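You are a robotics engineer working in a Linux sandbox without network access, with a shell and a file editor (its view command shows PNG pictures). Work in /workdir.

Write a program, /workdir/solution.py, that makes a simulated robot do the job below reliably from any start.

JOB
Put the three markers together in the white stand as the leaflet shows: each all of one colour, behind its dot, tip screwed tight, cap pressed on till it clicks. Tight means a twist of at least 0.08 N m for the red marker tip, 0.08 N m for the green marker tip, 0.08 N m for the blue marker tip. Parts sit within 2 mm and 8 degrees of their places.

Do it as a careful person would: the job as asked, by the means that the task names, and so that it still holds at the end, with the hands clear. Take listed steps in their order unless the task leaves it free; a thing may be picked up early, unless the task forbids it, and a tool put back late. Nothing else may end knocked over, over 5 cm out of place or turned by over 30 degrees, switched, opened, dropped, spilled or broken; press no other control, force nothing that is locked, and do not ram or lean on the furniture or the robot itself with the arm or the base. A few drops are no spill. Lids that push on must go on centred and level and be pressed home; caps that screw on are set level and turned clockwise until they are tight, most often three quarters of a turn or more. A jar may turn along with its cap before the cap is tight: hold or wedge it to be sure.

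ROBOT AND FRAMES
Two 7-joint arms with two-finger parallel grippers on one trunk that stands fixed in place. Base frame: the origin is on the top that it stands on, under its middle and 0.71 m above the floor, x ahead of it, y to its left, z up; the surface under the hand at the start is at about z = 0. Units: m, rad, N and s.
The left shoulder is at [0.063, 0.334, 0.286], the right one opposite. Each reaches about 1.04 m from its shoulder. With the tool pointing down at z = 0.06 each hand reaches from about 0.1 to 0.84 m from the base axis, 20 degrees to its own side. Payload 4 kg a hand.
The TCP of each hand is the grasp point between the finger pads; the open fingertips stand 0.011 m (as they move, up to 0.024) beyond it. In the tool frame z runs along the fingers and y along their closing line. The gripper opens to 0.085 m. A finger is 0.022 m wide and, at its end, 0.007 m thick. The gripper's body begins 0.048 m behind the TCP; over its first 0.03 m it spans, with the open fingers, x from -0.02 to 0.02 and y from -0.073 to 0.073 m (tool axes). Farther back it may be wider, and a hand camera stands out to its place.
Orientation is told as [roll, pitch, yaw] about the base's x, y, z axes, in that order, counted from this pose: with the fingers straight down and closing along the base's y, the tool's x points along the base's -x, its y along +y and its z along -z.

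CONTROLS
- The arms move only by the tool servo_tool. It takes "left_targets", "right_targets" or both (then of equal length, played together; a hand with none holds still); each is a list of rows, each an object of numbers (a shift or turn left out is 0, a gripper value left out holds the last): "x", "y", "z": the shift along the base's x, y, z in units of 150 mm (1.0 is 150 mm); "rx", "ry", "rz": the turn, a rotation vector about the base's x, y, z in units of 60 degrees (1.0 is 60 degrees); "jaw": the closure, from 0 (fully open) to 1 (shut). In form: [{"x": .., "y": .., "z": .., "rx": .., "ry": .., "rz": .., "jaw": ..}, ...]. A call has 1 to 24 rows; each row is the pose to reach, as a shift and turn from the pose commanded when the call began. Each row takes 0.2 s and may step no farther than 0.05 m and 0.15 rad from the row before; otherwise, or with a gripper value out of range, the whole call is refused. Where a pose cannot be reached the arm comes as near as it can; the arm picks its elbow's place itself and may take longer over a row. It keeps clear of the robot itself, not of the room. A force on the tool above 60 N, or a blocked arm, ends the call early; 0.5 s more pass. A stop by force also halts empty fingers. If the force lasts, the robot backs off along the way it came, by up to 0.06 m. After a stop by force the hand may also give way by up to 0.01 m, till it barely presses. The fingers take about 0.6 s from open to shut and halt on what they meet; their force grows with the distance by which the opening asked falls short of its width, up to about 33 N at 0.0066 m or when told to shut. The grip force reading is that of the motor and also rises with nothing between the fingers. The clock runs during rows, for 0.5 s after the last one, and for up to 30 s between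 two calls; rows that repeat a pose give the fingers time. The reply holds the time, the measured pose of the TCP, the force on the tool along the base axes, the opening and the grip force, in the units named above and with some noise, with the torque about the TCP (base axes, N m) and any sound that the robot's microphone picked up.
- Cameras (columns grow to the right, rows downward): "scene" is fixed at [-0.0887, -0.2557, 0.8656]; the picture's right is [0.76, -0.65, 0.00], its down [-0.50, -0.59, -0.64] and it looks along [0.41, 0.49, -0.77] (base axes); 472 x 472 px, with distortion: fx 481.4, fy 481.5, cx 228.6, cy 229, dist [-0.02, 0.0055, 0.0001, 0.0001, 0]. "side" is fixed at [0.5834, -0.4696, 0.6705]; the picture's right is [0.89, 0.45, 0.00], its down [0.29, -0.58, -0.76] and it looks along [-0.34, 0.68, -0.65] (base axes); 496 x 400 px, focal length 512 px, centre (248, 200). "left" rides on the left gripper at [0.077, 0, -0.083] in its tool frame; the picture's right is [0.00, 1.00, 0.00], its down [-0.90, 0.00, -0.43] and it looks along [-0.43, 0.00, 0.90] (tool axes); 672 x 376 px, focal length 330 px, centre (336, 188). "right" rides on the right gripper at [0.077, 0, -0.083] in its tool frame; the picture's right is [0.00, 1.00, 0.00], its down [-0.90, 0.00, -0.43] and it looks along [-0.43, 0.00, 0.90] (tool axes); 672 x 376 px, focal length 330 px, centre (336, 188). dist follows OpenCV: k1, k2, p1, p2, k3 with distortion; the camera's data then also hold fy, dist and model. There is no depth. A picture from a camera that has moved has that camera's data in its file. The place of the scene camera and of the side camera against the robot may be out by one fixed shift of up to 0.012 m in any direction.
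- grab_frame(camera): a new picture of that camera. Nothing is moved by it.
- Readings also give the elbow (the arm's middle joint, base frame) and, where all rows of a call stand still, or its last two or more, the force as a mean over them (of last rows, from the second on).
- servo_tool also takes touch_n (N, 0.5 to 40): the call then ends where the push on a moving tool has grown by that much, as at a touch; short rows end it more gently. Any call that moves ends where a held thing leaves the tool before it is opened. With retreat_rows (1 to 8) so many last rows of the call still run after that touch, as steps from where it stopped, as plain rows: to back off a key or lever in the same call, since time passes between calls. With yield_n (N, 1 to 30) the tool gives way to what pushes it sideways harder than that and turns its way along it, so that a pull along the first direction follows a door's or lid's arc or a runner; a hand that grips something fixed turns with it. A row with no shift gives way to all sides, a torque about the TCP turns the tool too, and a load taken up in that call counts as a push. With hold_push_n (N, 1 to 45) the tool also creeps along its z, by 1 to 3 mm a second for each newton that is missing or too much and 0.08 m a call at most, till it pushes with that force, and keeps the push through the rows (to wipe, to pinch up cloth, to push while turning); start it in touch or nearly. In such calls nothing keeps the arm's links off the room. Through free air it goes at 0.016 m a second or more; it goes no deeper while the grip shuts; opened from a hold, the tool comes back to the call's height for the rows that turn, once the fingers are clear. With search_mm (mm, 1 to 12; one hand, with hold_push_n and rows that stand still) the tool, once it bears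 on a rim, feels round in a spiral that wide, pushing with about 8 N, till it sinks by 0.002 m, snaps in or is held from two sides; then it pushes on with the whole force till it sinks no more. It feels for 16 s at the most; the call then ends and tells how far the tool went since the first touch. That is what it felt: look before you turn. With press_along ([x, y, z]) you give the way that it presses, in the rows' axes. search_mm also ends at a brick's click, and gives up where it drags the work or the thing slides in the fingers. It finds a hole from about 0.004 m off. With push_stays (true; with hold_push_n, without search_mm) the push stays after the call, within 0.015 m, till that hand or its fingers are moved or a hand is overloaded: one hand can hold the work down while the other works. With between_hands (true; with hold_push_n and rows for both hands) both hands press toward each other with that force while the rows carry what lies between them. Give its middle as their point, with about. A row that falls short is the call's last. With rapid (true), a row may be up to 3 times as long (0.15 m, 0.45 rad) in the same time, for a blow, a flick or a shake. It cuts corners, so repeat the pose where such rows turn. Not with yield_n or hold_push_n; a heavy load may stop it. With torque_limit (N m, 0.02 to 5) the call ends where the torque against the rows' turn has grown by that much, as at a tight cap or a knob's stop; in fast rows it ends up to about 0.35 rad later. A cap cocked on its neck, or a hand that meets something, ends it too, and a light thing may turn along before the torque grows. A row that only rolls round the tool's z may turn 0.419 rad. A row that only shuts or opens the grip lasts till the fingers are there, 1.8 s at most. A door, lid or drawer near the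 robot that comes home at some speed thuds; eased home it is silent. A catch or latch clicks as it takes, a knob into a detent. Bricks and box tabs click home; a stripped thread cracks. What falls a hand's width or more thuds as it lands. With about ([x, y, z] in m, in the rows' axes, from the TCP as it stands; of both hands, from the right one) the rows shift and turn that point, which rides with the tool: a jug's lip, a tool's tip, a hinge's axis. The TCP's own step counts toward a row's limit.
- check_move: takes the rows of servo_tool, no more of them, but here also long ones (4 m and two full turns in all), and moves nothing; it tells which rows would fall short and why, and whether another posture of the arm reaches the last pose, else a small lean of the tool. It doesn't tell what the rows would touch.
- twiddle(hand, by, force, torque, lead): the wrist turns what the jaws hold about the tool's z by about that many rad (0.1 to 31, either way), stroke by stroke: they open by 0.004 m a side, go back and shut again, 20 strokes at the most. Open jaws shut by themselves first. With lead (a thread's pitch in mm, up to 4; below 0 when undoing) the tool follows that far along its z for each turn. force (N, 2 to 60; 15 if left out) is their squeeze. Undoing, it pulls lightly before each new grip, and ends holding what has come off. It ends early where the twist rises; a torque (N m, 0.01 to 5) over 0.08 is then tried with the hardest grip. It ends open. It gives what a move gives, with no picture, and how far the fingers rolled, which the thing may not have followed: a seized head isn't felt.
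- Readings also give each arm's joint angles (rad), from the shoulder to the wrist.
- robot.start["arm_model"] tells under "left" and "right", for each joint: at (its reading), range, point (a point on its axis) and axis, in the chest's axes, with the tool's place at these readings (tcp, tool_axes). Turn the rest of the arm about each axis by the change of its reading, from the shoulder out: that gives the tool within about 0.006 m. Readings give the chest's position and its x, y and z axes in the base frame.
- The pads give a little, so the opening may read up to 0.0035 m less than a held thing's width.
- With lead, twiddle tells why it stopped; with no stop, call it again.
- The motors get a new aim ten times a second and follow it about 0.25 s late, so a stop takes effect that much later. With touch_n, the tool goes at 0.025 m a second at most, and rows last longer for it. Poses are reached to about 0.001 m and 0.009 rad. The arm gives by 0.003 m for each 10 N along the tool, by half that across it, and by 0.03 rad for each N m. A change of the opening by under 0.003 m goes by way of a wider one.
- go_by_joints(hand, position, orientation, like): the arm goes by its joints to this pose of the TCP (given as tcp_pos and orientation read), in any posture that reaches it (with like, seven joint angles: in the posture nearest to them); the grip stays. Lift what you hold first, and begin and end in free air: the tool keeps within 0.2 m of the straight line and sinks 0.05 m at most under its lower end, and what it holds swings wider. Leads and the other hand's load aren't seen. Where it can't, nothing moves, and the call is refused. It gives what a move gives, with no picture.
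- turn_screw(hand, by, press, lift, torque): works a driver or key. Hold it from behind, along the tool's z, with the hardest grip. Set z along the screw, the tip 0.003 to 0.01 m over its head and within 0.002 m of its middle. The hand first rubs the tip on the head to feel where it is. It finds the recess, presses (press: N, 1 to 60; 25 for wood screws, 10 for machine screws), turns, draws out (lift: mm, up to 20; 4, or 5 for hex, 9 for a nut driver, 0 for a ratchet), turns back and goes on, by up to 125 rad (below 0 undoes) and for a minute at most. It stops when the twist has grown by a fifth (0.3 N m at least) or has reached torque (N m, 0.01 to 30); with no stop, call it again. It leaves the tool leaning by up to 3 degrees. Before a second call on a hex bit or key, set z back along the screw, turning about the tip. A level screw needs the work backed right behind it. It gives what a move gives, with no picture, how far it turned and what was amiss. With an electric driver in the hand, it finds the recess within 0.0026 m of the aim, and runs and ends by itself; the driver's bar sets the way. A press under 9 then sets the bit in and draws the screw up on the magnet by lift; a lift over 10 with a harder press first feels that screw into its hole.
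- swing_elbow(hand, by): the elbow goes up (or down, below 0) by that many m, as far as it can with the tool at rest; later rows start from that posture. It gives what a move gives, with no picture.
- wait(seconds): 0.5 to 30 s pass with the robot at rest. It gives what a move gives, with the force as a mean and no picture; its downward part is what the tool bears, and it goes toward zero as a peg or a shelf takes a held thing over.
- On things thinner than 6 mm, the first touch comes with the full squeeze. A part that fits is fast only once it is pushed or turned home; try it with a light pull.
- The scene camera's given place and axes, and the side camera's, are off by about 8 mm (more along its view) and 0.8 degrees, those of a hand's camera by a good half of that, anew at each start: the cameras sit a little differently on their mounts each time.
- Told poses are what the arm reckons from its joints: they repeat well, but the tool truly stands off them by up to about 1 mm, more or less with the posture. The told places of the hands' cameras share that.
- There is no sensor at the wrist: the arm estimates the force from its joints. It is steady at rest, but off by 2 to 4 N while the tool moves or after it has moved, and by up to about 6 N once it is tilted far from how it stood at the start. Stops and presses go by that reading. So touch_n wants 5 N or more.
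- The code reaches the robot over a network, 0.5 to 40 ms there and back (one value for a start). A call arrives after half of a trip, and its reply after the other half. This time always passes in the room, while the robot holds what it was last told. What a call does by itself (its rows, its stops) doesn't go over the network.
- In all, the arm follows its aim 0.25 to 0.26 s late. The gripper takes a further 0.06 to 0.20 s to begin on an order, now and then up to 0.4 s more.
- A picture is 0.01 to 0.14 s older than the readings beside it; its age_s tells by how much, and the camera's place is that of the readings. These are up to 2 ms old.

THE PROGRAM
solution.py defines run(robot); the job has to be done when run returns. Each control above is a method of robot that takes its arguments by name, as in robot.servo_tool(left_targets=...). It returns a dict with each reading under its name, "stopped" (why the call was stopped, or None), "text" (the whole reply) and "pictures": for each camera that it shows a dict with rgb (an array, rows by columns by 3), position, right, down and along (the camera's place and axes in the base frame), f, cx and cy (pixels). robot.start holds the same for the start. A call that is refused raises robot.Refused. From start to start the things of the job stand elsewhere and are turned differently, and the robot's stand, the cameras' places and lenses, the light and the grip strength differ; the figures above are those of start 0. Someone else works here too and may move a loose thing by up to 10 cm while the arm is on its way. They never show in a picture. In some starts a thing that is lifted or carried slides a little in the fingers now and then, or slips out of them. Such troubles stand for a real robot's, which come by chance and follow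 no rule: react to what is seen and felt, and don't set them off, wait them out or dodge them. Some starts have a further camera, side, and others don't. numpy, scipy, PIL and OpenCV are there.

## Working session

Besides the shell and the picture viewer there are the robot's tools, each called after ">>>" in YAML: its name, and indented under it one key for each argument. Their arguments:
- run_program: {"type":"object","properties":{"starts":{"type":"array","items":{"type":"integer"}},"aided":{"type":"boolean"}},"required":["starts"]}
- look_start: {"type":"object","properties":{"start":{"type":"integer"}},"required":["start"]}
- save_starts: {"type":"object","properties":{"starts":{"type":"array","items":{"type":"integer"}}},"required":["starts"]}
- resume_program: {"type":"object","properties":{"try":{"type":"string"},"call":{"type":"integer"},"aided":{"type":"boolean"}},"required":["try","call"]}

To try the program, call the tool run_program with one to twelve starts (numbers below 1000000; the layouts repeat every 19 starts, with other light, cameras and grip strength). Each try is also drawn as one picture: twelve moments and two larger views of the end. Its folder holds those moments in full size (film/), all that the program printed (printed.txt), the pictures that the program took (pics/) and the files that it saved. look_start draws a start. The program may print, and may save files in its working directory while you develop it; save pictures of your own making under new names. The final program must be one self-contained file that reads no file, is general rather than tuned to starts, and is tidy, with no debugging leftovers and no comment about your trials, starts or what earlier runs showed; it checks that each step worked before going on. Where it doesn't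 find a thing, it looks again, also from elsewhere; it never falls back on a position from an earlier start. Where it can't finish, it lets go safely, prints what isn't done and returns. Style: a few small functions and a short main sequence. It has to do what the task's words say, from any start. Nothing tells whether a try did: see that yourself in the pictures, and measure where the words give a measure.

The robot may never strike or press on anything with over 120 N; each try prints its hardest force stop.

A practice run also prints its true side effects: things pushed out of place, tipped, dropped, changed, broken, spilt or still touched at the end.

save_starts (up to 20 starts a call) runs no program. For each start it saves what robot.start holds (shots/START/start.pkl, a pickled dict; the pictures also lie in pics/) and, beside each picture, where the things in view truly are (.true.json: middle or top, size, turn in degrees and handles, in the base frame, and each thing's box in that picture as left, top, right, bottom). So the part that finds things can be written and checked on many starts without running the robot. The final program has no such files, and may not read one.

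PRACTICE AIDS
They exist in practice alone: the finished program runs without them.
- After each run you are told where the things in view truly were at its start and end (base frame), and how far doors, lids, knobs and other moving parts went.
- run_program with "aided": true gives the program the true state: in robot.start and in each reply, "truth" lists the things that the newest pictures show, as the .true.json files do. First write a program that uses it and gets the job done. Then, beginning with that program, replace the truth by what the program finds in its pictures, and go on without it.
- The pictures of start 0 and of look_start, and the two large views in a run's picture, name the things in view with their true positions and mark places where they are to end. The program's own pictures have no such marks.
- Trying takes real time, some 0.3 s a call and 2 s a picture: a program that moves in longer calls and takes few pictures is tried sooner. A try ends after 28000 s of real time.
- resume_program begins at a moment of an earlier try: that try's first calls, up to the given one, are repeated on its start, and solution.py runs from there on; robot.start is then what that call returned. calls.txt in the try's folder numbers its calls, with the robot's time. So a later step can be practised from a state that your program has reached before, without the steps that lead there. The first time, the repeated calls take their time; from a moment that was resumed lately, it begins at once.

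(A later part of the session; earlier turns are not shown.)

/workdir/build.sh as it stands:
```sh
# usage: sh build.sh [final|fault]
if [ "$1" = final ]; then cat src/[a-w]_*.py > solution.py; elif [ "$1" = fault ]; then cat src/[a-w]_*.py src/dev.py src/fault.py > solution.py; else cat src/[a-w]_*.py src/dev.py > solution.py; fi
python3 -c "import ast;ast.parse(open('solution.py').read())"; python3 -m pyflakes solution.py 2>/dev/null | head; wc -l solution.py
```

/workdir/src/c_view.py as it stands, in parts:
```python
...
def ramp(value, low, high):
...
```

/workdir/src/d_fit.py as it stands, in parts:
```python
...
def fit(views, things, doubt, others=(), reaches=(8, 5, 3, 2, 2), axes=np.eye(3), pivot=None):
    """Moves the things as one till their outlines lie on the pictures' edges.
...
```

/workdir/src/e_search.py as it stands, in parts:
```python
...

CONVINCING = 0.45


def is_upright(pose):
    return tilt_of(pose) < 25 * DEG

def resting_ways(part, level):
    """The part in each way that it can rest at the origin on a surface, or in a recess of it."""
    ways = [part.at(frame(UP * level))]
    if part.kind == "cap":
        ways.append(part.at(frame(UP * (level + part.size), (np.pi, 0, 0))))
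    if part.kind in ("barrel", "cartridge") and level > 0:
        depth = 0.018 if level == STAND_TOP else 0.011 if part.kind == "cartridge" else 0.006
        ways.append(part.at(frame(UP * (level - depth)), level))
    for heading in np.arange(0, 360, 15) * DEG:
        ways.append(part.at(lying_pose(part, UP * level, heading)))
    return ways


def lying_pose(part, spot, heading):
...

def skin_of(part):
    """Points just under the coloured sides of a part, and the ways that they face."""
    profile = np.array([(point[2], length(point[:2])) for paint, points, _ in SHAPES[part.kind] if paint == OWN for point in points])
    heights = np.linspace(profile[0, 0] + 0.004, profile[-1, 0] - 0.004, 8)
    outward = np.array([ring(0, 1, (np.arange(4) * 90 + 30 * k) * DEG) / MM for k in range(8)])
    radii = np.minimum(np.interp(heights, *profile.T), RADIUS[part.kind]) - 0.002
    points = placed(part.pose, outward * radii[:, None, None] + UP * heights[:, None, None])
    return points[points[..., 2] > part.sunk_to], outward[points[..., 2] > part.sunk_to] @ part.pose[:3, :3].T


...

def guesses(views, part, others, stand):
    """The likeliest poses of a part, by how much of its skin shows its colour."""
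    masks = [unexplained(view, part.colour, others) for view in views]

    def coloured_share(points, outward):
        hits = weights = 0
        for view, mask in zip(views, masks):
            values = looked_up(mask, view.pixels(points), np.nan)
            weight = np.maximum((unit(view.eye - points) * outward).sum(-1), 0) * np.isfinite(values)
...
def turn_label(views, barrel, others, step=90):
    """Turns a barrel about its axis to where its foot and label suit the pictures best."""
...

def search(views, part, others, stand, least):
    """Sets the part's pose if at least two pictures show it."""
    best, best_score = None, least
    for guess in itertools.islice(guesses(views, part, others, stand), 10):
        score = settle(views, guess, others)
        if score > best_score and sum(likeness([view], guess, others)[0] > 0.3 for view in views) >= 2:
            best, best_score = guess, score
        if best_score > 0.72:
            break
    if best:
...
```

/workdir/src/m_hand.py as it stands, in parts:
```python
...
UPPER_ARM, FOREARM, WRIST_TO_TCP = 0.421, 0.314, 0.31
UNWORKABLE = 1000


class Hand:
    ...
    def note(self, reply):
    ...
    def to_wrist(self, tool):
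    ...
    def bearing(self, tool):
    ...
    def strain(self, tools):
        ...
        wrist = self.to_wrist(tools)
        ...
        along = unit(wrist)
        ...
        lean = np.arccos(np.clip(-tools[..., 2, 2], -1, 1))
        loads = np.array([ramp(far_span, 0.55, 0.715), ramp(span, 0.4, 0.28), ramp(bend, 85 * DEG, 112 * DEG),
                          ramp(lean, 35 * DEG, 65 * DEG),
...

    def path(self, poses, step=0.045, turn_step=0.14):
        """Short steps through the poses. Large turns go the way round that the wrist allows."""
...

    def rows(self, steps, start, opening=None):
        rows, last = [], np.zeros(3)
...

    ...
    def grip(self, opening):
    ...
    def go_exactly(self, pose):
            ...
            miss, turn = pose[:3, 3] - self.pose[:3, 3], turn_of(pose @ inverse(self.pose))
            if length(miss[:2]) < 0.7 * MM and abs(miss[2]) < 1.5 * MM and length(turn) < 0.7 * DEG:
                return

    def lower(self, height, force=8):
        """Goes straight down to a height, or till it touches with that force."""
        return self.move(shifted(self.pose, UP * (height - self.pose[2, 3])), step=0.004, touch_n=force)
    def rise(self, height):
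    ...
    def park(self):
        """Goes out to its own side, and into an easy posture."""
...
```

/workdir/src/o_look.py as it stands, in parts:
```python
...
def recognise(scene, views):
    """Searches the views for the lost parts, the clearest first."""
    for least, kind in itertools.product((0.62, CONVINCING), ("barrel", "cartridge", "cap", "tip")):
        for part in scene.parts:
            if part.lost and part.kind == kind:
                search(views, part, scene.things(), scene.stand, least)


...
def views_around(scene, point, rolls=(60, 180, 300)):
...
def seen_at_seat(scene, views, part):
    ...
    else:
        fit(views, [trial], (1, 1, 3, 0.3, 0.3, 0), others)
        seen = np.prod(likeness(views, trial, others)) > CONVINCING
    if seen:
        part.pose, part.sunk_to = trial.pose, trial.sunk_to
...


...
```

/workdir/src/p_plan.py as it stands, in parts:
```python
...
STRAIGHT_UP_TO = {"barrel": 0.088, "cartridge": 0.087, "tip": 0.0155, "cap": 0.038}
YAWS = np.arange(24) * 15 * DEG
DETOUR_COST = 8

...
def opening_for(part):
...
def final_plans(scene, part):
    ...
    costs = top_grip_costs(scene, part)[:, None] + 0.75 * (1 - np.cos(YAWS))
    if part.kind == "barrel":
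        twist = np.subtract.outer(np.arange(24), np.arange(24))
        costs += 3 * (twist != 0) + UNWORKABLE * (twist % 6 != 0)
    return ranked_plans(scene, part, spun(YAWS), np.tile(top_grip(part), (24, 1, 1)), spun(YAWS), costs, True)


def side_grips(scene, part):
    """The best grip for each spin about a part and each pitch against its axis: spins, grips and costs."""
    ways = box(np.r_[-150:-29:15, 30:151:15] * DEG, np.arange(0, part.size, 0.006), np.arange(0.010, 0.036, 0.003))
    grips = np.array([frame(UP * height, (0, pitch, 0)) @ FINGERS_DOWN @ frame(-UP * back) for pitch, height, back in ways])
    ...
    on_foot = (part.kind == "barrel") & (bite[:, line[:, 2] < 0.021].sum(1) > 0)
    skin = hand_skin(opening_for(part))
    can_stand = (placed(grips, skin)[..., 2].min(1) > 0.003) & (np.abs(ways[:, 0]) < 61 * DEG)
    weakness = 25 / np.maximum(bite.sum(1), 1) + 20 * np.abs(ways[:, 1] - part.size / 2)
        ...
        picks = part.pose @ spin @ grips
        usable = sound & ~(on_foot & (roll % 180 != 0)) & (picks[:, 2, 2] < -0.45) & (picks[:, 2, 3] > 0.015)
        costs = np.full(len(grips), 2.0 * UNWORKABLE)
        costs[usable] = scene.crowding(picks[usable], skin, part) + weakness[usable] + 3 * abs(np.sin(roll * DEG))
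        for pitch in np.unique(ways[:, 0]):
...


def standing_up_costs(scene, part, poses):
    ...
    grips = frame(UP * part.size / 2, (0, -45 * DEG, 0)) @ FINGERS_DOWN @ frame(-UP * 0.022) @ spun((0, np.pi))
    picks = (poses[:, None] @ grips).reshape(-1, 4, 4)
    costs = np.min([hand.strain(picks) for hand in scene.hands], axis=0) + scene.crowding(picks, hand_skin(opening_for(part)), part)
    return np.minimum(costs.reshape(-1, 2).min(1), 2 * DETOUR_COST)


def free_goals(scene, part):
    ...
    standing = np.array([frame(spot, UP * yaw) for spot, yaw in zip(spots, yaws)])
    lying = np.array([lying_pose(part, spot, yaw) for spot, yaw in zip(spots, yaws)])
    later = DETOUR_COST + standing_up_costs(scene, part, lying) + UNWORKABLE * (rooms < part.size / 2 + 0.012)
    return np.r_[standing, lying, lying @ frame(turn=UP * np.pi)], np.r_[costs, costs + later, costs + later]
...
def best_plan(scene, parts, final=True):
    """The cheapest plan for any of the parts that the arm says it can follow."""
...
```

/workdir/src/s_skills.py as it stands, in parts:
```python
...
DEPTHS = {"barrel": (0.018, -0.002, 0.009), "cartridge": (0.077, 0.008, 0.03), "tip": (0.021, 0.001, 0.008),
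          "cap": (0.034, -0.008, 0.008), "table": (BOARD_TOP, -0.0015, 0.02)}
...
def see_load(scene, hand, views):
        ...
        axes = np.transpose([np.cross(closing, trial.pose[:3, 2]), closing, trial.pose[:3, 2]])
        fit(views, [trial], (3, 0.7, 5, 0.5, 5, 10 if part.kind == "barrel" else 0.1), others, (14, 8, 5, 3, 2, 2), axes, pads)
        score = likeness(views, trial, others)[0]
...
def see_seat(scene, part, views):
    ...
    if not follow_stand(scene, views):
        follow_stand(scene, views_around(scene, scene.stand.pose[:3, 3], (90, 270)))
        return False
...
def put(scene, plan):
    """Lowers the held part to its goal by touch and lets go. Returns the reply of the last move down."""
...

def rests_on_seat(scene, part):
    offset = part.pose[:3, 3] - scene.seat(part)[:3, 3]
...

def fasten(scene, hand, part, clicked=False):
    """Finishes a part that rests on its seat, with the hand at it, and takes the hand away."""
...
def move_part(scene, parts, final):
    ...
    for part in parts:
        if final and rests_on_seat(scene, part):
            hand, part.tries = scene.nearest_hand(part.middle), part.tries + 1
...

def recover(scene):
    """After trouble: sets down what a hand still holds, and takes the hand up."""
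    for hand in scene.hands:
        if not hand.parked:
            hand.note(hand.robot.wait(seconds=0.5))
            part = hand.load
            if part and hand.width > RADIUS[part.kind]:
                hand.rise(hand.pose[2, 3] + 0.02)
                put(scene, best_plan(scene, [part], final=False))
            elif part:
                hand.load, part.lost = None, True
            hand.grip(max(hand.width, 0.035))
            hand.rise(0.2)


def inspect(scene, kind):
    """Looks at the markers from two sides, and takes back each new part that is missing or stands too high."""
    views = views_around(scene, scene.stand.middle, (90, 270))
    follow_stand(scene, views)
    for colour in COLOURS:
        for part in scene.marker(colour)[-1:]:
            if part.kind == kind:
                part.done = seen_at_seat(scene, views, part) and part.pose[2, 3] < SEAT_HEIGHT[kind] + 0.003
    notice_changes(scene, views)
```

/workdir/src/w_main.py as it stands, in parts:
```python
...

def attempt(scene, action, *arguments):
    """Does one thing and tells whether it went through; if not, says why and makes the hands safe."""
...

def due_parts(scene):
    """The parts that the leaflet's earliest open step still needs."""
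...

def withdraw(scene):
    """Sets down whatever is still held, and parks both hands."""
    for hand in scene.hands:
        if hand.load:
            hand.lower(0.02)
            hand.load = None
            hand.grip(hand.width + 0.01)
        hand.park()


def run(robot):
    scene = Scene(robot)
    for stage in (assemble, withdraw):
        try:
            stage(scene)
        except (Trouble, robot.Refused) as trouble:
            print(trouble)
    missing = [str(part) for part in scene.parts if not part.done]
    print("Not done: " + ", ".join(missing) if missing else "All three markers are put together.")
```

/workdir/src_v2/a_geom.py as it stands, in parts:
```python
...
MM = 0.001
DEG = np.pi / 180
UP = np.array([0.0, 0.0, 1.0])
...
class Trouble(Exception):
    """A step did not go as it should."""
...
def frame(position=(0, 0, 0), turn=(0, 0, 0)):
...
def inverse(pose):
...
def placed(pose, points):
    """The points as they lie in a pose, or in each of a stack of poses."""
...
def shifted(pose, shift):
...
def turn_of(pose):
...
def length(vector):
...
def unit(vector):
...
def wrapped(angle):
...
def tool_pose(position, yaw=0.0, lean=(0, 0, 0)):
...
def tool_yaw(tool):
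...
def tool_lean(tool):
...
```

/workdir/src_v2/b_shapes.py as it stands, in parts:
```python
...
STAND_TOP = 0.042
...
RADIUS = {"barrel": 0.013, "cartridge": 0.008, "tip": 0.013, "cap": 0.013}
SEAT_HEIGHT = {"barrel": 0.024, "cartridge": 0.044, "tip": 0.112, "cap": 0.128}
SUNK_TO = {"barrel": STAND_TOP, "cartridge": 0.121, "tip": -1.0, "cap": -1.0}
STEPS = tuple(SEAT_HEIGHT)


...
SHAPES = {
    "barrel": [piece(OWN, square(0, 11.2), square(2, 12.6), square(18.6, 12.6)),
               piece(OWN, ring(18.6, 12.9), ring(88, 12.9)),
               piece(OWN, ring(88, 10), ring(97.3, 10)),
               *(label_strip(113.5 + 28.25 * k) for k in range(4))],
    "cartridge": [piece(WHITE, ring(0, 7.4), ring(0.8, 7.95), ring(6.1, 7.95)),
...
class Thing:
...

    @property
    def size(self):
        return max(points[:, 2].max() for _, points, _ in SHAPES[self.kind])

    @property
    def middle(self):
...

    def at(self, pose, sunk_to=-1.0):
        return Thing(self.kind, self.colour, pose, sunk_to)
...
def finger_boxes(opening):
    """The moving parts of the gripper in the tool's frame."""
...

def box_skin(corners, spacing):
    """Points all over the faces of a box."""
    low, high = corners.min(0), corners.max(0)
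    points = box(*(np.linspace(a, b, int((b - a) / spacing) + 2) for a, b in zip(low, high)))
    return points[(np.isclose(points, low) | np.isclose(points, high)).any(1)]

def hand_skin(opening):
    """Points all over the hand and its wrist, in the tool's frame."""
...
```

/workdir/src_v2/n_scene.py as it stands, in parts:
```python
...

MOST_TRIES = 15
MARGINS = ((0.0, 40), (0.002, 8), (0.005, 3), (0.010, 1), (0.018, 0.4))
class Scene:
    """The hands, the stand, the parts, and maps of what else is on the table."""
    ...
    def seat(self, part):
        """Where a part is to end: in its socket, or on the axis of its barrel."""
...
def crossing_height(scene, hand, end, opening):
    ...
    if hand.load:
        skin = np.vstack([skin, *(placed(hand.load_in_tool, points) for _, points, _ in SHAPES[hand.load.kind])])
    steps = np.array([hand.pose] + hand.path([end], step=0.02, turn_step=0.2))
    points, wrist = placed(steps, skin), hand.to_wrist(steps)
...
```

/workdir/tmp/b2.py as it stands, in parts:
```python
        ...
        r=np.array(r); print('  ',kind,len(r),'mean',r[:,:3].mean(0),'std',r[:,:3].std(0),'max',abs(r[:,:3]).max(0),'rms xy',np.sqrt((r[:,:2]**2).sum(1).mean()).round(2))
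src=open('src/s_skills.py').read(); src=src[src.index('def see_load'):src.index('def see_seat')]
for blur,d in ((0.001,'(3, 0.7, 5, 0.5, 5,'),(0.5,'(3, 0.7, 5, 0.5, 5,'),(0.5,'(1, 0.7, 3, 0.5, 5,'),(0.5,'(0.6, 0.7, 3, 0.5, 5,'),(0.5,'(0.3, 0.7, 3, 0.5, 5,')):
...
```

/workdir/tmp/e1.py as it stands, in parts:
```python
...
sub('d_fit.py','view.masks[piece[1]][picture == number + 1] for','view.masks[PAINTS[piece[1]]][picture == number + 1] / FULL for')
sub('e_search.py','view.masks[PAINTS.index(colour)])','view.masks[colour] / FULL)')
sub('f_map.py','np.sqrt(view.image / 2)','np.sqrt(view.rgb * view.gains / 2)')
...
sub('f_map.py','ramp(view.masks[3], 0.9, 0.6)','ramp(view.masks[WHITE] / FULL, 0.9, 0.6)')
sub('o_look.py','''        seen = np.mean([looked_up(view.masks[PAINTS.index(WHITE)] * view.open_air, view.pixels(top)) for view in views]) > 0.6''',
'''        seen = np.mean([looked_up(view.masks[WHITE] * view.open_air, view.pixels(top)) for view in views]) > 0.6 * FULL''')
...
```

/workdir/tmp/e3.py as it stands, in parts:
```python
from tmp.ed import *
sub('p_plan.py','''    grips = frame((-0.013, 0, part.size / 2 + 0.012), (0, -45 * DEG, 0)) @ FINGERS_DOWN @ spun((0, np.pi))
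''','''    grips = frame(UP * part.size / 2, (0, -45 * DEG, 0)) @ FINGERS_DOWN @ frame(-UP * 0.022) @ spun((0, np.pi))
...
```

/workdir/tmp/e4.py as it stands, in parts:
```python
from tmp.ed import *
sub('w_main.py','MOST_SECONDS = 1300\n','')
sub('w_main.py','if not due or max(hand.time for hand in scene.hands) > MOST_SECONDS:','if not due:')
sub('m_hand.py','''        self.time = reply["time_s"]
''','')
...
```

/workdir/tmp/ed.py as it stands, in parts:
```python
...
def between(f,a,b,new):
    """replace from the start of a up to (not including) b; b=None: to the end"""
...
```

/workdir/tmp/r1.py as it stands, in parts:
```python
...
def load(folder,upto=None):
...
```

```bash
cd /workdir && tail -42 runs/014_start107/log.txt | cut -c1-260
```

```text
      . mv l 287.4 [0.3527, 0.2335, 0.2695] [0, 0, -79] F [2.3, -1.1, 0.5] w 0.0851 j 0.6 0.0 0.3 1.9 -0.0 1.2 -2.0 ez 0.71  
      . view 43
      . mv l 292.0 [0.3523, 0.2331, 0.2698] [0, 0, 161] F [1.5, 0.7, -0.1] w 0.0851 j 0.5 0.0 0.2 1.9 -0.0 1.2 0.0 ez 0.71  
      . view 44
      . mv l 296.6 [0.3517, 0.2332, 0.2705] [0, 0, 41] F [2.9, 0.1, 0.7] w 0.0851 j 0.4 0.0 0.1 1.9 -0.0 1.2 2.1 ez 0.71  
      . view 45
  seen_at_seat (0.0s) False green barrel: at [352.1 233.4 189.1] tilt 0.5 yaw -30 LOST | err [-60.9 -51.6 174.1] true tilt 93 yaw 166 lk 0.00/1.0 off [ 96.6 123.3 116.5]
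  notice_changes (0.1s) ['green barrel']
  find_again (0.9s) green barrel: at [413.1 284.8  13.9] tilt 94.2 yaw -94 | err [ 0.1 -0.2 -1.1] true tilt 93 yaw 166
      . check left ['every row is in reach']
  best_plan (1.0s) green barrel try 4 cost 24.9 left final=False pick[0.371  0.2886 0.0354] roll 182 lean 19 gz 0.005 put[ 0.545  -0.0563  0.0314] roll 134 lean 15 goaltilt 90
      . mv l 303.3 [0.3713, 0.2886, 0.2703] [1, -19, 175] F [1.5, 0.0, -0.2] w 0.0356 j 0.5 0.3 0.5 1.7 -0.1 1.5 0.1 ez 0.69  
      . mv l 304.7 [0.3707, 0.289, 0.1153] [-1, -19, 175] F [1.1, 1.5, -0.4] w 0.0356 j 0.4 0.6 0.4 1.9 -0.2 1.1 0.2 ez 0.64  
      . view 46
  approach (0.1s) True green barrel: at [414.  284.8  14.5] tilt 95.2 yaw -93 | err [ 1.  -0.2 -0.5] true tilt 93 yaw 166 lk 0.83
      . mv l 306.5 [0.3719, 0.2887, 0.0781] [2, -20, 175] F [2.0, 0.6, 1.8] w 0.0356 j 0.4 0.6 0.4 1.9 -0.3 1.0 0.3 ez 0.62  
      . mv l 309.2 [0.3723, 0.2884, 0.0371] [2, -20, 175] F [3.3, 0.6, 1.1] w 0.0356 j 0.3 0.7 0.4 2.0 -0.3 0.9 0.3 ez 0.6 {'touch_n': 8} 
      . mv l 310.4 [0.3724, 0.2883, 0.0376] [2, -20, 175] F [3.3, 0.3, 1.8] w 0.0268 j 0.3 0.7 0.4 2.0 -0.3 0.9 0.3 ez 0.6  
      . mv l 311.3 [0.3725, 0.2889, 0.0677] [2, -20, 175] F [2.9, -0.9, 1.6] w 0.0268 j 0.4 0.7 0.4 1.9 -0.3 1.0 0.3 ez 0.62  
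      . mv l 312.4 [0.3725, 0.2896, 0.1655] [2, -20, 175] F [2.2, -1.2, -0.9] w 0.0268 j 0.4 0.5 0.4 1.8 -0.2 1.2 0.2 ez 0.66  
      . mv l 315.4 [0.5443, -0.0575, 0.1656] [0, -15, 90] F [3.7, 1.5, -1.5] w 0.0268 j 0.8 1.0 0.1 0.7 0.1 1.6 0.8 ez 0.5  
      . mv l 316.4 [0.5453, -0.0556, 0.1173] [0, -15, 90] F [1.3, 1.2, 1.8] w 0.0268 j 0.8 1.1 0.1 0.7 0.1 1.5 0.8 ez 0.49  
      . view 47
  see_load (0.0s) True green barrel: at [545.3 -98.7  98. ] tilt 85.8 yaw 180 | err [ 0.3 -0.7 -0. ] true tilt 86 yaw 132 lk 0.94/1.0 in tool [ 0.5 -0.1 24. ] axis [ 0.945 -0.003 -0.327]
      . mv l 320.9 [0.5486, -0.0575, 0.0557] [12, -19, 86] F [0.6, 0.8, -1.0] w 0.0268 j 0.7 1.5 -0.9 0.1 1.0 2.0 0.9 ez 0.33  
      . mv l 321.6 [0.5486, -0.0575, 0.0558] [12, -19, 86] F [1.1, 1.0, -0.3] w 0.0268 j 0.7 1.5 -0.9 0.1 1.0 2.0 0.9 ez 0.33  ['left hand out of reach, approached as far as the arm can: row 1 (row 1: joint 4 at its end (1 is at the shoulder); short by 0.003 m
  !! put the left hand did not get there: out of reach
      . mv l 323.5 [0.5471, -0.0575, 0.0758] [12, -19, 86] F [0.9, 0.5, -0.3] w 0.0268 j 0.7 1.5 -0.8 0.0 1.0 2.0 0.9 ez 0.33  
      . check left ['left hand would fall short: row 1, 2, 3 (row 1: joint 4, 6 at its end (1 is at the shoulder); short by 0.124 m and 0.0 rad; another posture of the arm reaches the last pose)']
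      . check left ['left hand would fall short: row 1, 2, 3 (row 1: joint 4, 6 at its end (1 is at the shoulder); short by 0.124 m and 0.0 rad; another posture of the arm reaches the last pose)']
  !! best_plan no way was found to move the green barrel
  !! recover no way was found to move the green barrel
      . mv l 325.4 [0.5474, -0.0573, 0.0758] [12, -19, 86] F [1.3, 0.1, -0.4] w 0.0268 j 0.7 1.5 -0.8 0.0 1.0 2.0 0.9 ez 0.33  ['left hand out of reach, approached as far as the arm can: row 1 (row 1: joint 4, 6 at its end (1 is at the shoulder); short by 0.02
  !! recover the left hand did not get there: out of reach
      . mv l 328.8 [0.547, -0.056, 0.0957] [12, -18, 86] F [1.1, 2.6, 1.3] w 0.0268 j 0.7 1.4 -1.0 0.0 1.1 2.0 0.9 ez 0.34  
      . check left ['left hand would fall short: row 1, 2, 3 (row 1: joint 4, 6 at its end (1 is at the shoulder); short by 0.083 m and 0.017 rad; another posture of the arm reaches the last pose)']
      . check left ['left hand would fall short: row 1, 2, 3 (row 1: joint 4, 6 at its end (1 is at the shoulder); short by 0.083 m and 0.017 rad; another posture of the arm reaches the last pose)']
  !! best_plan no way was found to move the green barrel
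  !! recover no way was found to move the green barrel
      . mv l 333.2 [0.548, -0.0575, 0.0382] [12, -18, 86] F [3.4, 1.3, 1.5] w 0.0264 j 0.7 1.5 -1.6 0.2 1.6 2.0 0.8 ez 0.31 {'touch_n': 8} ['stopped in row 17 (left hand): TOUCH']
      . mv l 334.6 [0.5481, -0.0575, 0.0381] [12, -18, 86] F [2.7, 1.0, 1.2] w 0.0363 j 0.7 1.5 -1.6 0.2 1.6 2.0 0.8 ez 0.31  
      . mv l 335.9 [0.5485, -0.0576, 0.1] [11, -18, 86] F [2.8, 0.0, -1.1] w 0.0361 j 0.7 1.4 -1.5 0.0 1.6 2.0 0.9 ez 0.34  ['left hand out of reach, approached as far as the arm can: row 2 (row 2: joint 4, 6 at its end (1 is at the shoulder); short by 0.022 m
```

```bash
cd /workdir && grep -v "^      \." runs/014_start104/log.txt | cut -c1-230 | grep -n -i "tip\|FAULT" | head -70
```

```text
9:    red tip: at [ 379.2 -116.6   37.1] tilt 0.7 yaw 11 | err [-0.8  0.4 -0.9] true tilt 0 yaw 0
10:    green tip: at [209.  -67.5  39.2] tilt 0.2 yaw 5 | err [-1.  -0.5 -0.8] true tilt 0 yaw -88
11:    blue tip: at [226.4  74.4  37.3] tilt 0.9 yaw 0 | err [-0.6 -0.6 -0.7] true tilt 0 yaw 0
31:  ** FAULT drop green barrel at [0.3152 0.0767 0.2265]
62:  ** FAULT belief red cartridge: at [437.8   0.6  49.1] tilt 0.2 yaw -25 | err [ 58.8 -10.4   0.1] true tilt 0 yaw 0
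77:  best_plan (0.3s) red tip try 0 cost 1.3 left final=True pick[ 0.3792 -0.1166  0.0413] roll 186 lean 1 gz 0.029 put[ 0.2939 -0.0961  0.1405] roll 198 lean 0 goaltilt 0
78:  approach (0.1s) True red tip: at [ 379.5 -117.    37.1] tilt 0.0 yaw 9 | err [-0.5 -0.  -0.9] true tilt 0 yaw 0 lk 0.87
79:  see_load (0.0s) True red tip: at [293.7 -96.2 227.3] tilt 1.0 yaw 16 | err [-1.3 -0.2 -0.7] true tilt 0 yaw 7 lk 0.96/1.0 in tool [ 0.1  0.2 28. ] axis [-0.015  0.005 -1.   ]
81:  put (0.2s) red tip released
83:  best_plan (0.1s) blue tip try 0 cost 2.0 right final=True pick[0.2265 0.0745 0.0415] roll 202 lean 1 gz 0.029 put[0.2917 0.0201 0.1405] roll 169 lean 0 goaltilt 0
84:  approach (0.1s) True blue tip: at [226.6  74.4  37.3] tilt 0.0 yaw 2 | err [-0.4 -0.6 -0.7] true tilt 0 yaw 0 lk 0.76
85:  see_load (0.0s) True blue tip: at [291.3  20.7 228.3] tilt 0.8 yaw -44 | err [-0.7 -0.3 -0.7] true tilt 0 yaw -46 lk 0.85/1.0 in tool [ 0.3  0.1 27.3] axis [-0.011  0.002 -1.   ]
87:  put (0.2s) blue tip released
89:  best_plan (0.1s) green tip try 0 cost 3.0 right final=True pick[ 0.2091 -0.0675  0.0434] roll 260 lean 0 gz 0.029 put[ 0.293  -0.0377  0.1405] roll 205 lean 0 goaltilt 0
90:  approach (0.1s) True green tip: at [209.6 -67.8  39.2] tilt 0.0 yaw 8 | err [-0.4 -0.8 -0.8] true tilt 0 yaw -88 lk 0.79
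91:  ** FAULT drop green tip at [ 0.2559 -0.0514  0.2313]
94:  seen_at_seat (0.0s) False green tip: at [265.2 -48.5 227.5] tilt 0.4 yaw -37 LOST | err [ 85.2  -0.5 208.5] true tilt 138 yaw 118 lk 0.00/1.0 off [-27.6 -10.4  91.2]
95:  notice_changes (0.0s) ['green tip']
96:  find_again (1.7s) green tip: at [192.7 -46.2  42.8] tilt 12.5 yaw -12 | err [12.7  1.8 23.8] true tilt 138 yaw 118
97:  best_plan (0.1s) green tip try 2 cost 2.3 left final=True pick[ 0.1936 -0.046   0.0469] roll 110 lean 13 gz 0.029 put[ 0.2927 -0.0382  0.1405] roll 164 lean 0 goaltilt 0
98:  ** FAULT belief green tip: at [192.    5.7  42.8] tilt 12.5 yaw -28 | err [12.  53.7 23.8] true tilt 138 yaw 118
99:  approach (0.1s) False green tip: at [192.    5.7  42.8] tilt 12.5 yaw -28 LOST | err [12.  53.7 23.8] true tilt 138 yaw 118 lk 0.00
100:  seen_at_seat (0.0s) False green tip: at [192.    5.7  42.8] tilt 12.5 yaw -28 LOST | err [12.  53.7 23.8] true tilt 138 yaw 118 lk 0.00/1.0 off [-106.    44.1  -92.9]
101:  notice_changes (0.0s) ['green tip']
102:  find_again (1.2s) green tip: at [190.9 -46.2  40.5] tilt 5.5 yaw 13 | err [10.9  1.8 21.5] true tilt 138 yaw 118
103:  best_plan (0.1s) green tip try 4 cost 1.4 left final=True pick[ 0.1912 -0.0459  0.0447] roll 126 lean 5 gz 0.029 put[ 0.2927 -0.038   0.1405] roll 134 lean 0 goaltilt 0
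104:  approach (0.1s) False green tip: at [190.1 -47.7  40.2] tilt 7.6 yaw 9 | err [10.1  0.3 21.2] true tilt 138 yaw 118 lk 0.44
105:  best_plan (0.1s) green tip try 5 cost 1.4 left final=True pick[ 0.1905 -0.048   0.0444] roll 122 lean 8 gz 0.029 put[ 0.2927 -0.038   0.1405] roll 149 lean 0 goaltilt 0
106:  approach (0.0s) True green tip: at [189.1 -48.6  40. ] tilt 11.0 yaw 6 | err [ 9.1 -0.6 21. ] true tilt 138 yaw 118 lk 0.49
107:  !! pick_up the fingers missed the green tip
109:  seen_at_seat (0.0s) False green tip: at [189.1 -48.6  40. ] tilt 11.0 yaw 6 LOST | err [ 9.1 -7.6 21. ] true tilt 138 yaw 120 lk 0.23/1.0 off [-105.1   -6.1  -95.9]
110:  notice_changes (0.0s) ['green tip']
111:  find_again (1.5s) green tip: at [189.7 -42.8  41.9] tilt 3.6 yaw -17 | err [ 9.7 -1.8 22.9] true tilt 138 yaw 120
112:  best_plan (0.1s) green tip try 7 cost 1.5 left final=True pick[ 0.1899 -0.043   0.0461] roll 158 lean 4 gz 0.028 put[ 0.2927 -0.0381  0.1405] roll 149 lean 0 goaltilt 0
113:  approach (0.1s) True green tip: at [191.7 -45.1  41.8] tilt 8.4 yaw -18 | err [11.7 -4.1 22.8] true tilt 138 yaw 120 lk 0.43
114:  !! pick_up the fingers met something at the green tip
116:  seen_at_seat (0.0s) False green tip: at [191.7 -45.1  41.8] tilt 8.4 yaw -18 LOST | err [11.7 -4.1 22.8] true tilt 138 yaw 121 lk 0.20/1.0 off [-102.    -3.5  -94.3]
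117:  notice_changes (0.0s) ['green tip']
118:  find_again (1.5s) green tip: at [190.3 -41.7  41.2] tilt 3.8 yaw -6 | err [10.3 -0.7 22.2] true tilt 138 yaw 121
119:  best_plan (0.1s) green tip try 9 cost 1.6 left final=True pick[ 0.1905 -0.0418  0.0454] roll 123 lean 4 gz 0.029 put[ 0.2928 -0.0382  0.1405] roll 299 lean 0 goaltilt 0
120:  approach (0.1s) True green tip: at [189.  -43.2  41. ] tilt 8.8 yaw -9 | err [ 9.  -2.2 22. ] true tilt 138 yaw 121 lk 0.50
121:  !! pick_up the fingers missed the green tip
123:  seen_at_seat (0.0s) False green tip: at [189.  -43.2  41. ] tilt 8.8 yaw -9 LOST | err [ 9.  -3.2 22. ] true tilt 138 yaw 123 lk 0.37/1.0 off [-104.4   -1.5  -95. ]
124:  notice_changes (0.0s) ['green tip']
125:  find_again (1.5s) green tip: at [189.1 -39.4  41.2] tilt 0.7 yaw 14 | err [ 9.1  0.6 22.2] true tilt 138 yaw 123
126:  best_plan (0.1s) green tip try 11 cost 1.3 left final=True pick[ 0.1891 -0.0393  0.0454] roll 115 lean 1 gz 0.029 put[ 0.2927 -0.038   0.1405] roll 164 lean 0 goaltilt 0
127:  approach (0.1s) True green tip: at [187.5 -40.8  41. ] tilt 6.1 yaw 15 | err [ 7.5 -0.8 22. ] true tilt 138 yaw 123 lk 0.47
128:  ** FAULT drop green tip at [ 0.2141 -0.0409  0.2311]
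131:  seen_at_seat (0.0s) False green tip: at [227.  -40.4 226.9] tilt 3.8 yaw 38 LOST | err [  49.  -116.4  215.9] true tilt 102 yaw -89 lk 0.00/1.0 off [-65.   -0.7  90.6]
132:  notice_changes (0.0s) ['green tip']
133:  find_again (0.5s) green tip: at [177.3  76.3  11.4] tilt 102.7 yaw 102 | err [-0.7  0.3  0.4] true tilt 102 yaw -89
134:  best_plan (0.5s) green tip try 13 cost 34.6 right final=False pick[0.1748 0.089  0.0361] roll 205 lean 2 gz 0.006 put[ 0.545  -0.398   0.0343] roll 106 lean 15 goaltilt 90
135:  approach (0.1s) True green tip: at [177.1  76.3  11.6] tilt 103.8 yaw 101 | err [-0.9  0.3  0.6] true tilt 102 yaw -89 lk 0.90
138:  notice_changes (0.0s) ['green tip']
139:  find_again (0.6s) green tip: at [166.8  64.6  10. ] tilt 99.7 yaw 121 | err [-1.2  0.6 -1. ] true tilt 102 yaw 121
```

```bash
cd /workdir && cp -r src src_v3 && cat > tmp/e7.py <<'EOF'
from tmp.ed import *
# 1 load doubt
sub('s_skills.py','(3, 0.7, 5, 0.5, 5, 10 if','(1, 0.7, 3, 0.5, 5, 10 if')
# 2, 3 paths
sub('m_hand.py','UNWORKABLE = 1000\n','LONGEST_SPAN = 0.715\nUNWORKABLE = 1000\n')
sub('m_hand.py','ramp(far_span, 0.55, 0.715)','ramp(far_span, 0.55, LONGEST_SPAN)')
between('m_hand.py','    def path(self','    def rows(self','''    def within_reach(self, tool):
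        wrist = self.to_wrist(tool)
        return shifted(tool, unit(wrist) * min(LONGEST_SPAN - length(wrist), 0))

    def leg(self, start, end, turn, step, turn_step):
        """Steps that are no longer than asked from one pose to another, by a given turn about the upright."""
        shift, lean, new_lean = end[:3, 3] - start[:3, 3], tool_lean(start), tool_lean(end)
        for count in itertools.count(int(max(length(shift) / step, abs(turn) / turn_step)) + 1):
            steps = [self.within_reach(tool_pose(start[:3, 3] + share * shift, tool_yaw(start) + share * turn,
                                                 lean + share * (new_lean - lean)))
                     for share in np.linspace(0, 1, count + 1)]
            changes = [inverse(a) @ b for a, b in zip(steps, steps[1:])]
            if all(length(change[:3, 3]) <= step and length(turn_of(change)) <= turn_step for change in changes):
                return steps[1:]

    def path(self, poses, step=0.045, turn_step=0.14):
        """Short steps through the poses. Large turns go the way round that the wrist allows."""
        steps, last = [], self.pose
        felt = np.pi - self.outward * self.joints[6]
        roll = felt + wrapped(self.roll(last) - felt)
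        for pose in poses:
            swing, turn = wrapped(self.bearing(pose) - self.bearing(last)), wrapped(tool_yaw(pose) - tool_yaw(last))
            if abs(turn) > 0.2 or abs(swing) > 0.2:
                turn = self.roll(pose) - roll + swing
            steps += self.leg(last, pose, turn, step, turn_step)
            last, roll = pose, roll + turn - swing
        return steps

''')
sub('m_hand.py','''length(turn) < 0.7 * DEG:
                return
''','''length(turn) < 0.7 * DEG:
                return
        if length(miss) > 5 * MM:
            raise Trouble(f"the {self.side} hand stays off its aim")
''')
# 4 lying parts
sub('b_shapes.py','''    def at(self, pose''','''    @property
    def points(self):
        return placed(self.pose, np.vstack([points for _, points, _ in SHAPES[self.kind]]))

    def at(self, pose''')
sub('b_shapes.py','STEPS = tuple(SEAT_HEIGHT)\n','LYING_TILT = {"barrel": 90, "cartridge": 90, "tip": 102, "cap": 90}\nSTEPS = tuple(SEAT_HEIGHT)\n')
sub('b_shapes.py','''0.09))]



def box_skin''','''0.09))]


def box_skin''')
between('e_search.py','def resting_ways','def skin_of','''def resting_pose(part, spot, heading, tilt):
    """The pose of a part that is tilted by so many degrees, with its middle over a spot and its lowest point as high."""
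    pose = frame(turn=UP * heading) @ frame(turn=(0, tilt * DEG, 0)) @ frame(-UP * part.size / 2)
    return shifted(pose, spot - UP * part.at(pose).points[:, 2].min())


def resting_ways(part, level, odd):
    """The part in each usual way that it can rest at the origin on a surface or in a recess, and in odd ways if asked."""
    turns = [(0, 0)] + [(0, 180)] * (odd or part.kind == "cap") + [(heading, LYING_TILT[part.kind]) for heading in YAWS]
    turns += odd * list(itertools.product(YAWS[::2], (35, 70, 115, 145)))
    ways = [part.at(resting_pose(part, UP * level, heading, tilt)) for heading, tilt in turns]
    if part.kind in ("barrel", "cartridge") and level > 0:
        depth = 0.018 if level == STAND_TOP else 0.011 if part.kind == "cartridge" else 0.006
        ways.append(part.at(frame(UP * (level - depth)), level))
    return ways


''')
sub('e_search.py','CONVINCING = 0.45\n','CONVINCING = 0.45\nCLEAR = 0.62\nYAWS = np.arange(24) * 15 * DEG\n')
sub('p_plan.py','YAWS = np.arange(24) * 15 * DEG\n','')
sub('e_search.py','def guesses(views, part, others, stand):','def guesses(views, part, others, stand, odd):')
sub('e_search.py','resting_ways(part, level):\n            spots = grid[promise > 0.15][:3000] if abs(way.pose[2, 2]) > 0.5 else','resting_ways(part, level, odd):\n            spots = grid[promise > 0.15][:3000] if abs(way.pose[2, 2]) > 0.99 else')
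between('e_search.py','def search(','        score = settle','''def search(views, part, others, stand, thorough):
    """Sets the part's pose if at least two pictures show it. Only a thorough search takes a less clear sight of it."""
    best, best_score = None, CONVINCING if thorough else CLEAR
    for guess in itertools.islice(guesses(views, part, others, stand, thorough), 30 if thorough else 10):
''')
sub('o_look.py','for least, kind in itertools.product((0.62, CONVINCING),','for thorough, kind in itertools.product((False, True),')
sub('o_look.py','scene.stand, least)','scene.stand, thorough)')
sub('n_scene.py','''        skin = np.vstack([skin, *(placed(hand.load_in_tool, points) for _, points, _ in SHAPES[hand.load.kind])])
''','''        skin = np.vstack([skin, hand.load.at(hand.load_in_tool).points])
''')
sub('p_plan.py','lying_pose(part, spot, yaw) for','resting_pose(part, spot, yaw, LYING_TILT[part.kind]) for')
sub('p_plan.py','np.arange(0, part.size, 0.006), np.arange(0.010, 0.036, 0.003))','np.linspace(0, part.size, 17), np.arange(0.010, 0.036, 0.002))')
sub('p_plan.py','''(picks[:, 2, 2] < -0.45) & (picks[:, 2, 3] > 0.015)
''','''(picks[:, 2, 2] < -0.45)
        usable &= placed(picks, fingers)[..., 2].min(1) > part.points[:, 2].min() + 0.002
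''')
sub('p_plan.py','''    skin = hand_skin(opening_for(part))
    can_stand = (placed(grips, skin)[..., 2].min(1) > 0.003)''','''    skin, fingers = hand_skin(opening_for(part)), np.vstack(finger_boxes(opening_for(part)))
    can_stand = (placed(grips, fingers)[..., 2].min(1) > 0.003)''')
sub('p_plan.py','''reshape(-1, 4, 4)
''','''reshape(-1, 4, 4)
    picks[:, 2, 3] = 0.028
''')
sub('p_plan.py','later = DETOUR_COST + standing_up_costs','later = DETOUR_COST + 2 * part.tries + standing_up_costs')
# 6 label
sub('p_plan.py','''        twist = np.subtract.outer(np.arange(24), np.arange(24))
        costs += 3 * (twist != 0) + UNWORKABLE * (twist % 6 != 0)
''','''        costs += UNWORKABLE * (1 - np.eye(24))
''')
sub('o_look.py','''    else:
        fit(views, [trial], (1, 1, 3, 0.3, 0.3, 0), others)
''','''    else:
        if part.kind == "barrel":
            turn_label(views, trial, others)
        fit(views, [trial], (1, 1, 3, 0.3, 0.3, 0), others)
''')
between('s_skills.py','def rests_on_seat','def fasten','''def rests_on_seat(scene, part, slack):
    """Whether a part is at its seat, at most so much too high, and a barrel's label is toward its dot."""
    offset = inverse(scene.seat(part)) @ part.pose
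    facing = part.kind != "barrel" or offset[0, 0] > 0.9
    return is_upright(offset) and facing and length(offset[:2, 3]) < 0.005 and -0.004 < offset[2, 3] < slack


''')
sub('s_skills.py','if final and rests_on_seat(scene, part):','if final and rests_on_seat(scene, part, DEPTHS[part.kind][2] + 0.002):')
sub('s_skills.py','and part.pose[2, 3] < SEAT_HEIGHT[kind] + 0.003','and rests_on_seat(scene, part, 0.003)')
sub('s_skills.py','that is missing or stands too high','that is missing or sits amiss')
# 7 stand
sub('s_skills.py','views_around(scene, scene.stand.pose[:3, 3], (90, 270)))','views_around(scene, placed(scene.stand.pose, (-0.1, 0, 0))))')
# recovery
between('s_skills.py','def recover(','def inspect(','''def recover(scene):
    """After trouble: sets down in the clear what a hand still holds, and takes the hand up."""
    for hand in scene.hands:
        if not hand.parked:
            hand.note(hand.robot.wait(seconds=0.5))
            if hand.load and hand.width > RADIUS[hand.load.kind]:
                hand.rise(hand.pose[2, 3] + 0.02)
                put(scene, best_plan(scene, [hand.load], final=False))
            let_go(hand)


def let_go(hand):
    """Lowers what the hand holds till it rests, wherever that is, opens the fingers and takes them up."""
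    if part := hand.load:
        if hand.width > RADIUS[part.kind]:
            hand.lower(0.02)
        hand.load, part.lost = None, True
    hand.grip(max(hand.width, 0.035))
    hand.rise(0.2)


''')
between('w_main.py','def attempt(','def due_parts','''def withdraw(scene):
    for hand in scene.hands:
        if not hand.parked:
            let_go(hand)
            hand.park()


def went_through(scene, action, *arguments):
    try:
        action(scene, *arguments)
        return True
    except (Trouble, scene.hands[0].robot.Refused) as trouble:
        print(trouble)
        return False


def attempt(scene, action, *arguments):
    """Does one thing and tells whether it went through; if not, makes the hands safe."""
    if went_through(scene, action, *arguments):
        return True
    if not any(went_through(scene, remedy) for remedy in (recover, recover, withdraw, withdraw)):
        raise Trouble("the hands could not get clear")
    return False


''')
between('w_main.py','def withdraw(scene):\n    """Sets',None,'''def run(robot):
    scene = Scene(robot)
    went_through(scene, assemble)
    went_through(scene, withdraw)
    missing = [str(part) for part in scene.parts if not part.done]
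    print("Not done: " + ", ".join(missing) if missing else "All three markers are put together.")
''')
sub('n_scene.py','MOST_TRIES = 15','MOST_TRIES = 20')
EOF
./py tmp/e7.py 2>&1 | tail -3; sh build.sh; cat py
```

```text
1563 solution.py
#!/bin/bash
PYTHONPATH=/workdir:$PYTHONPATH exec python3 "$@"
```

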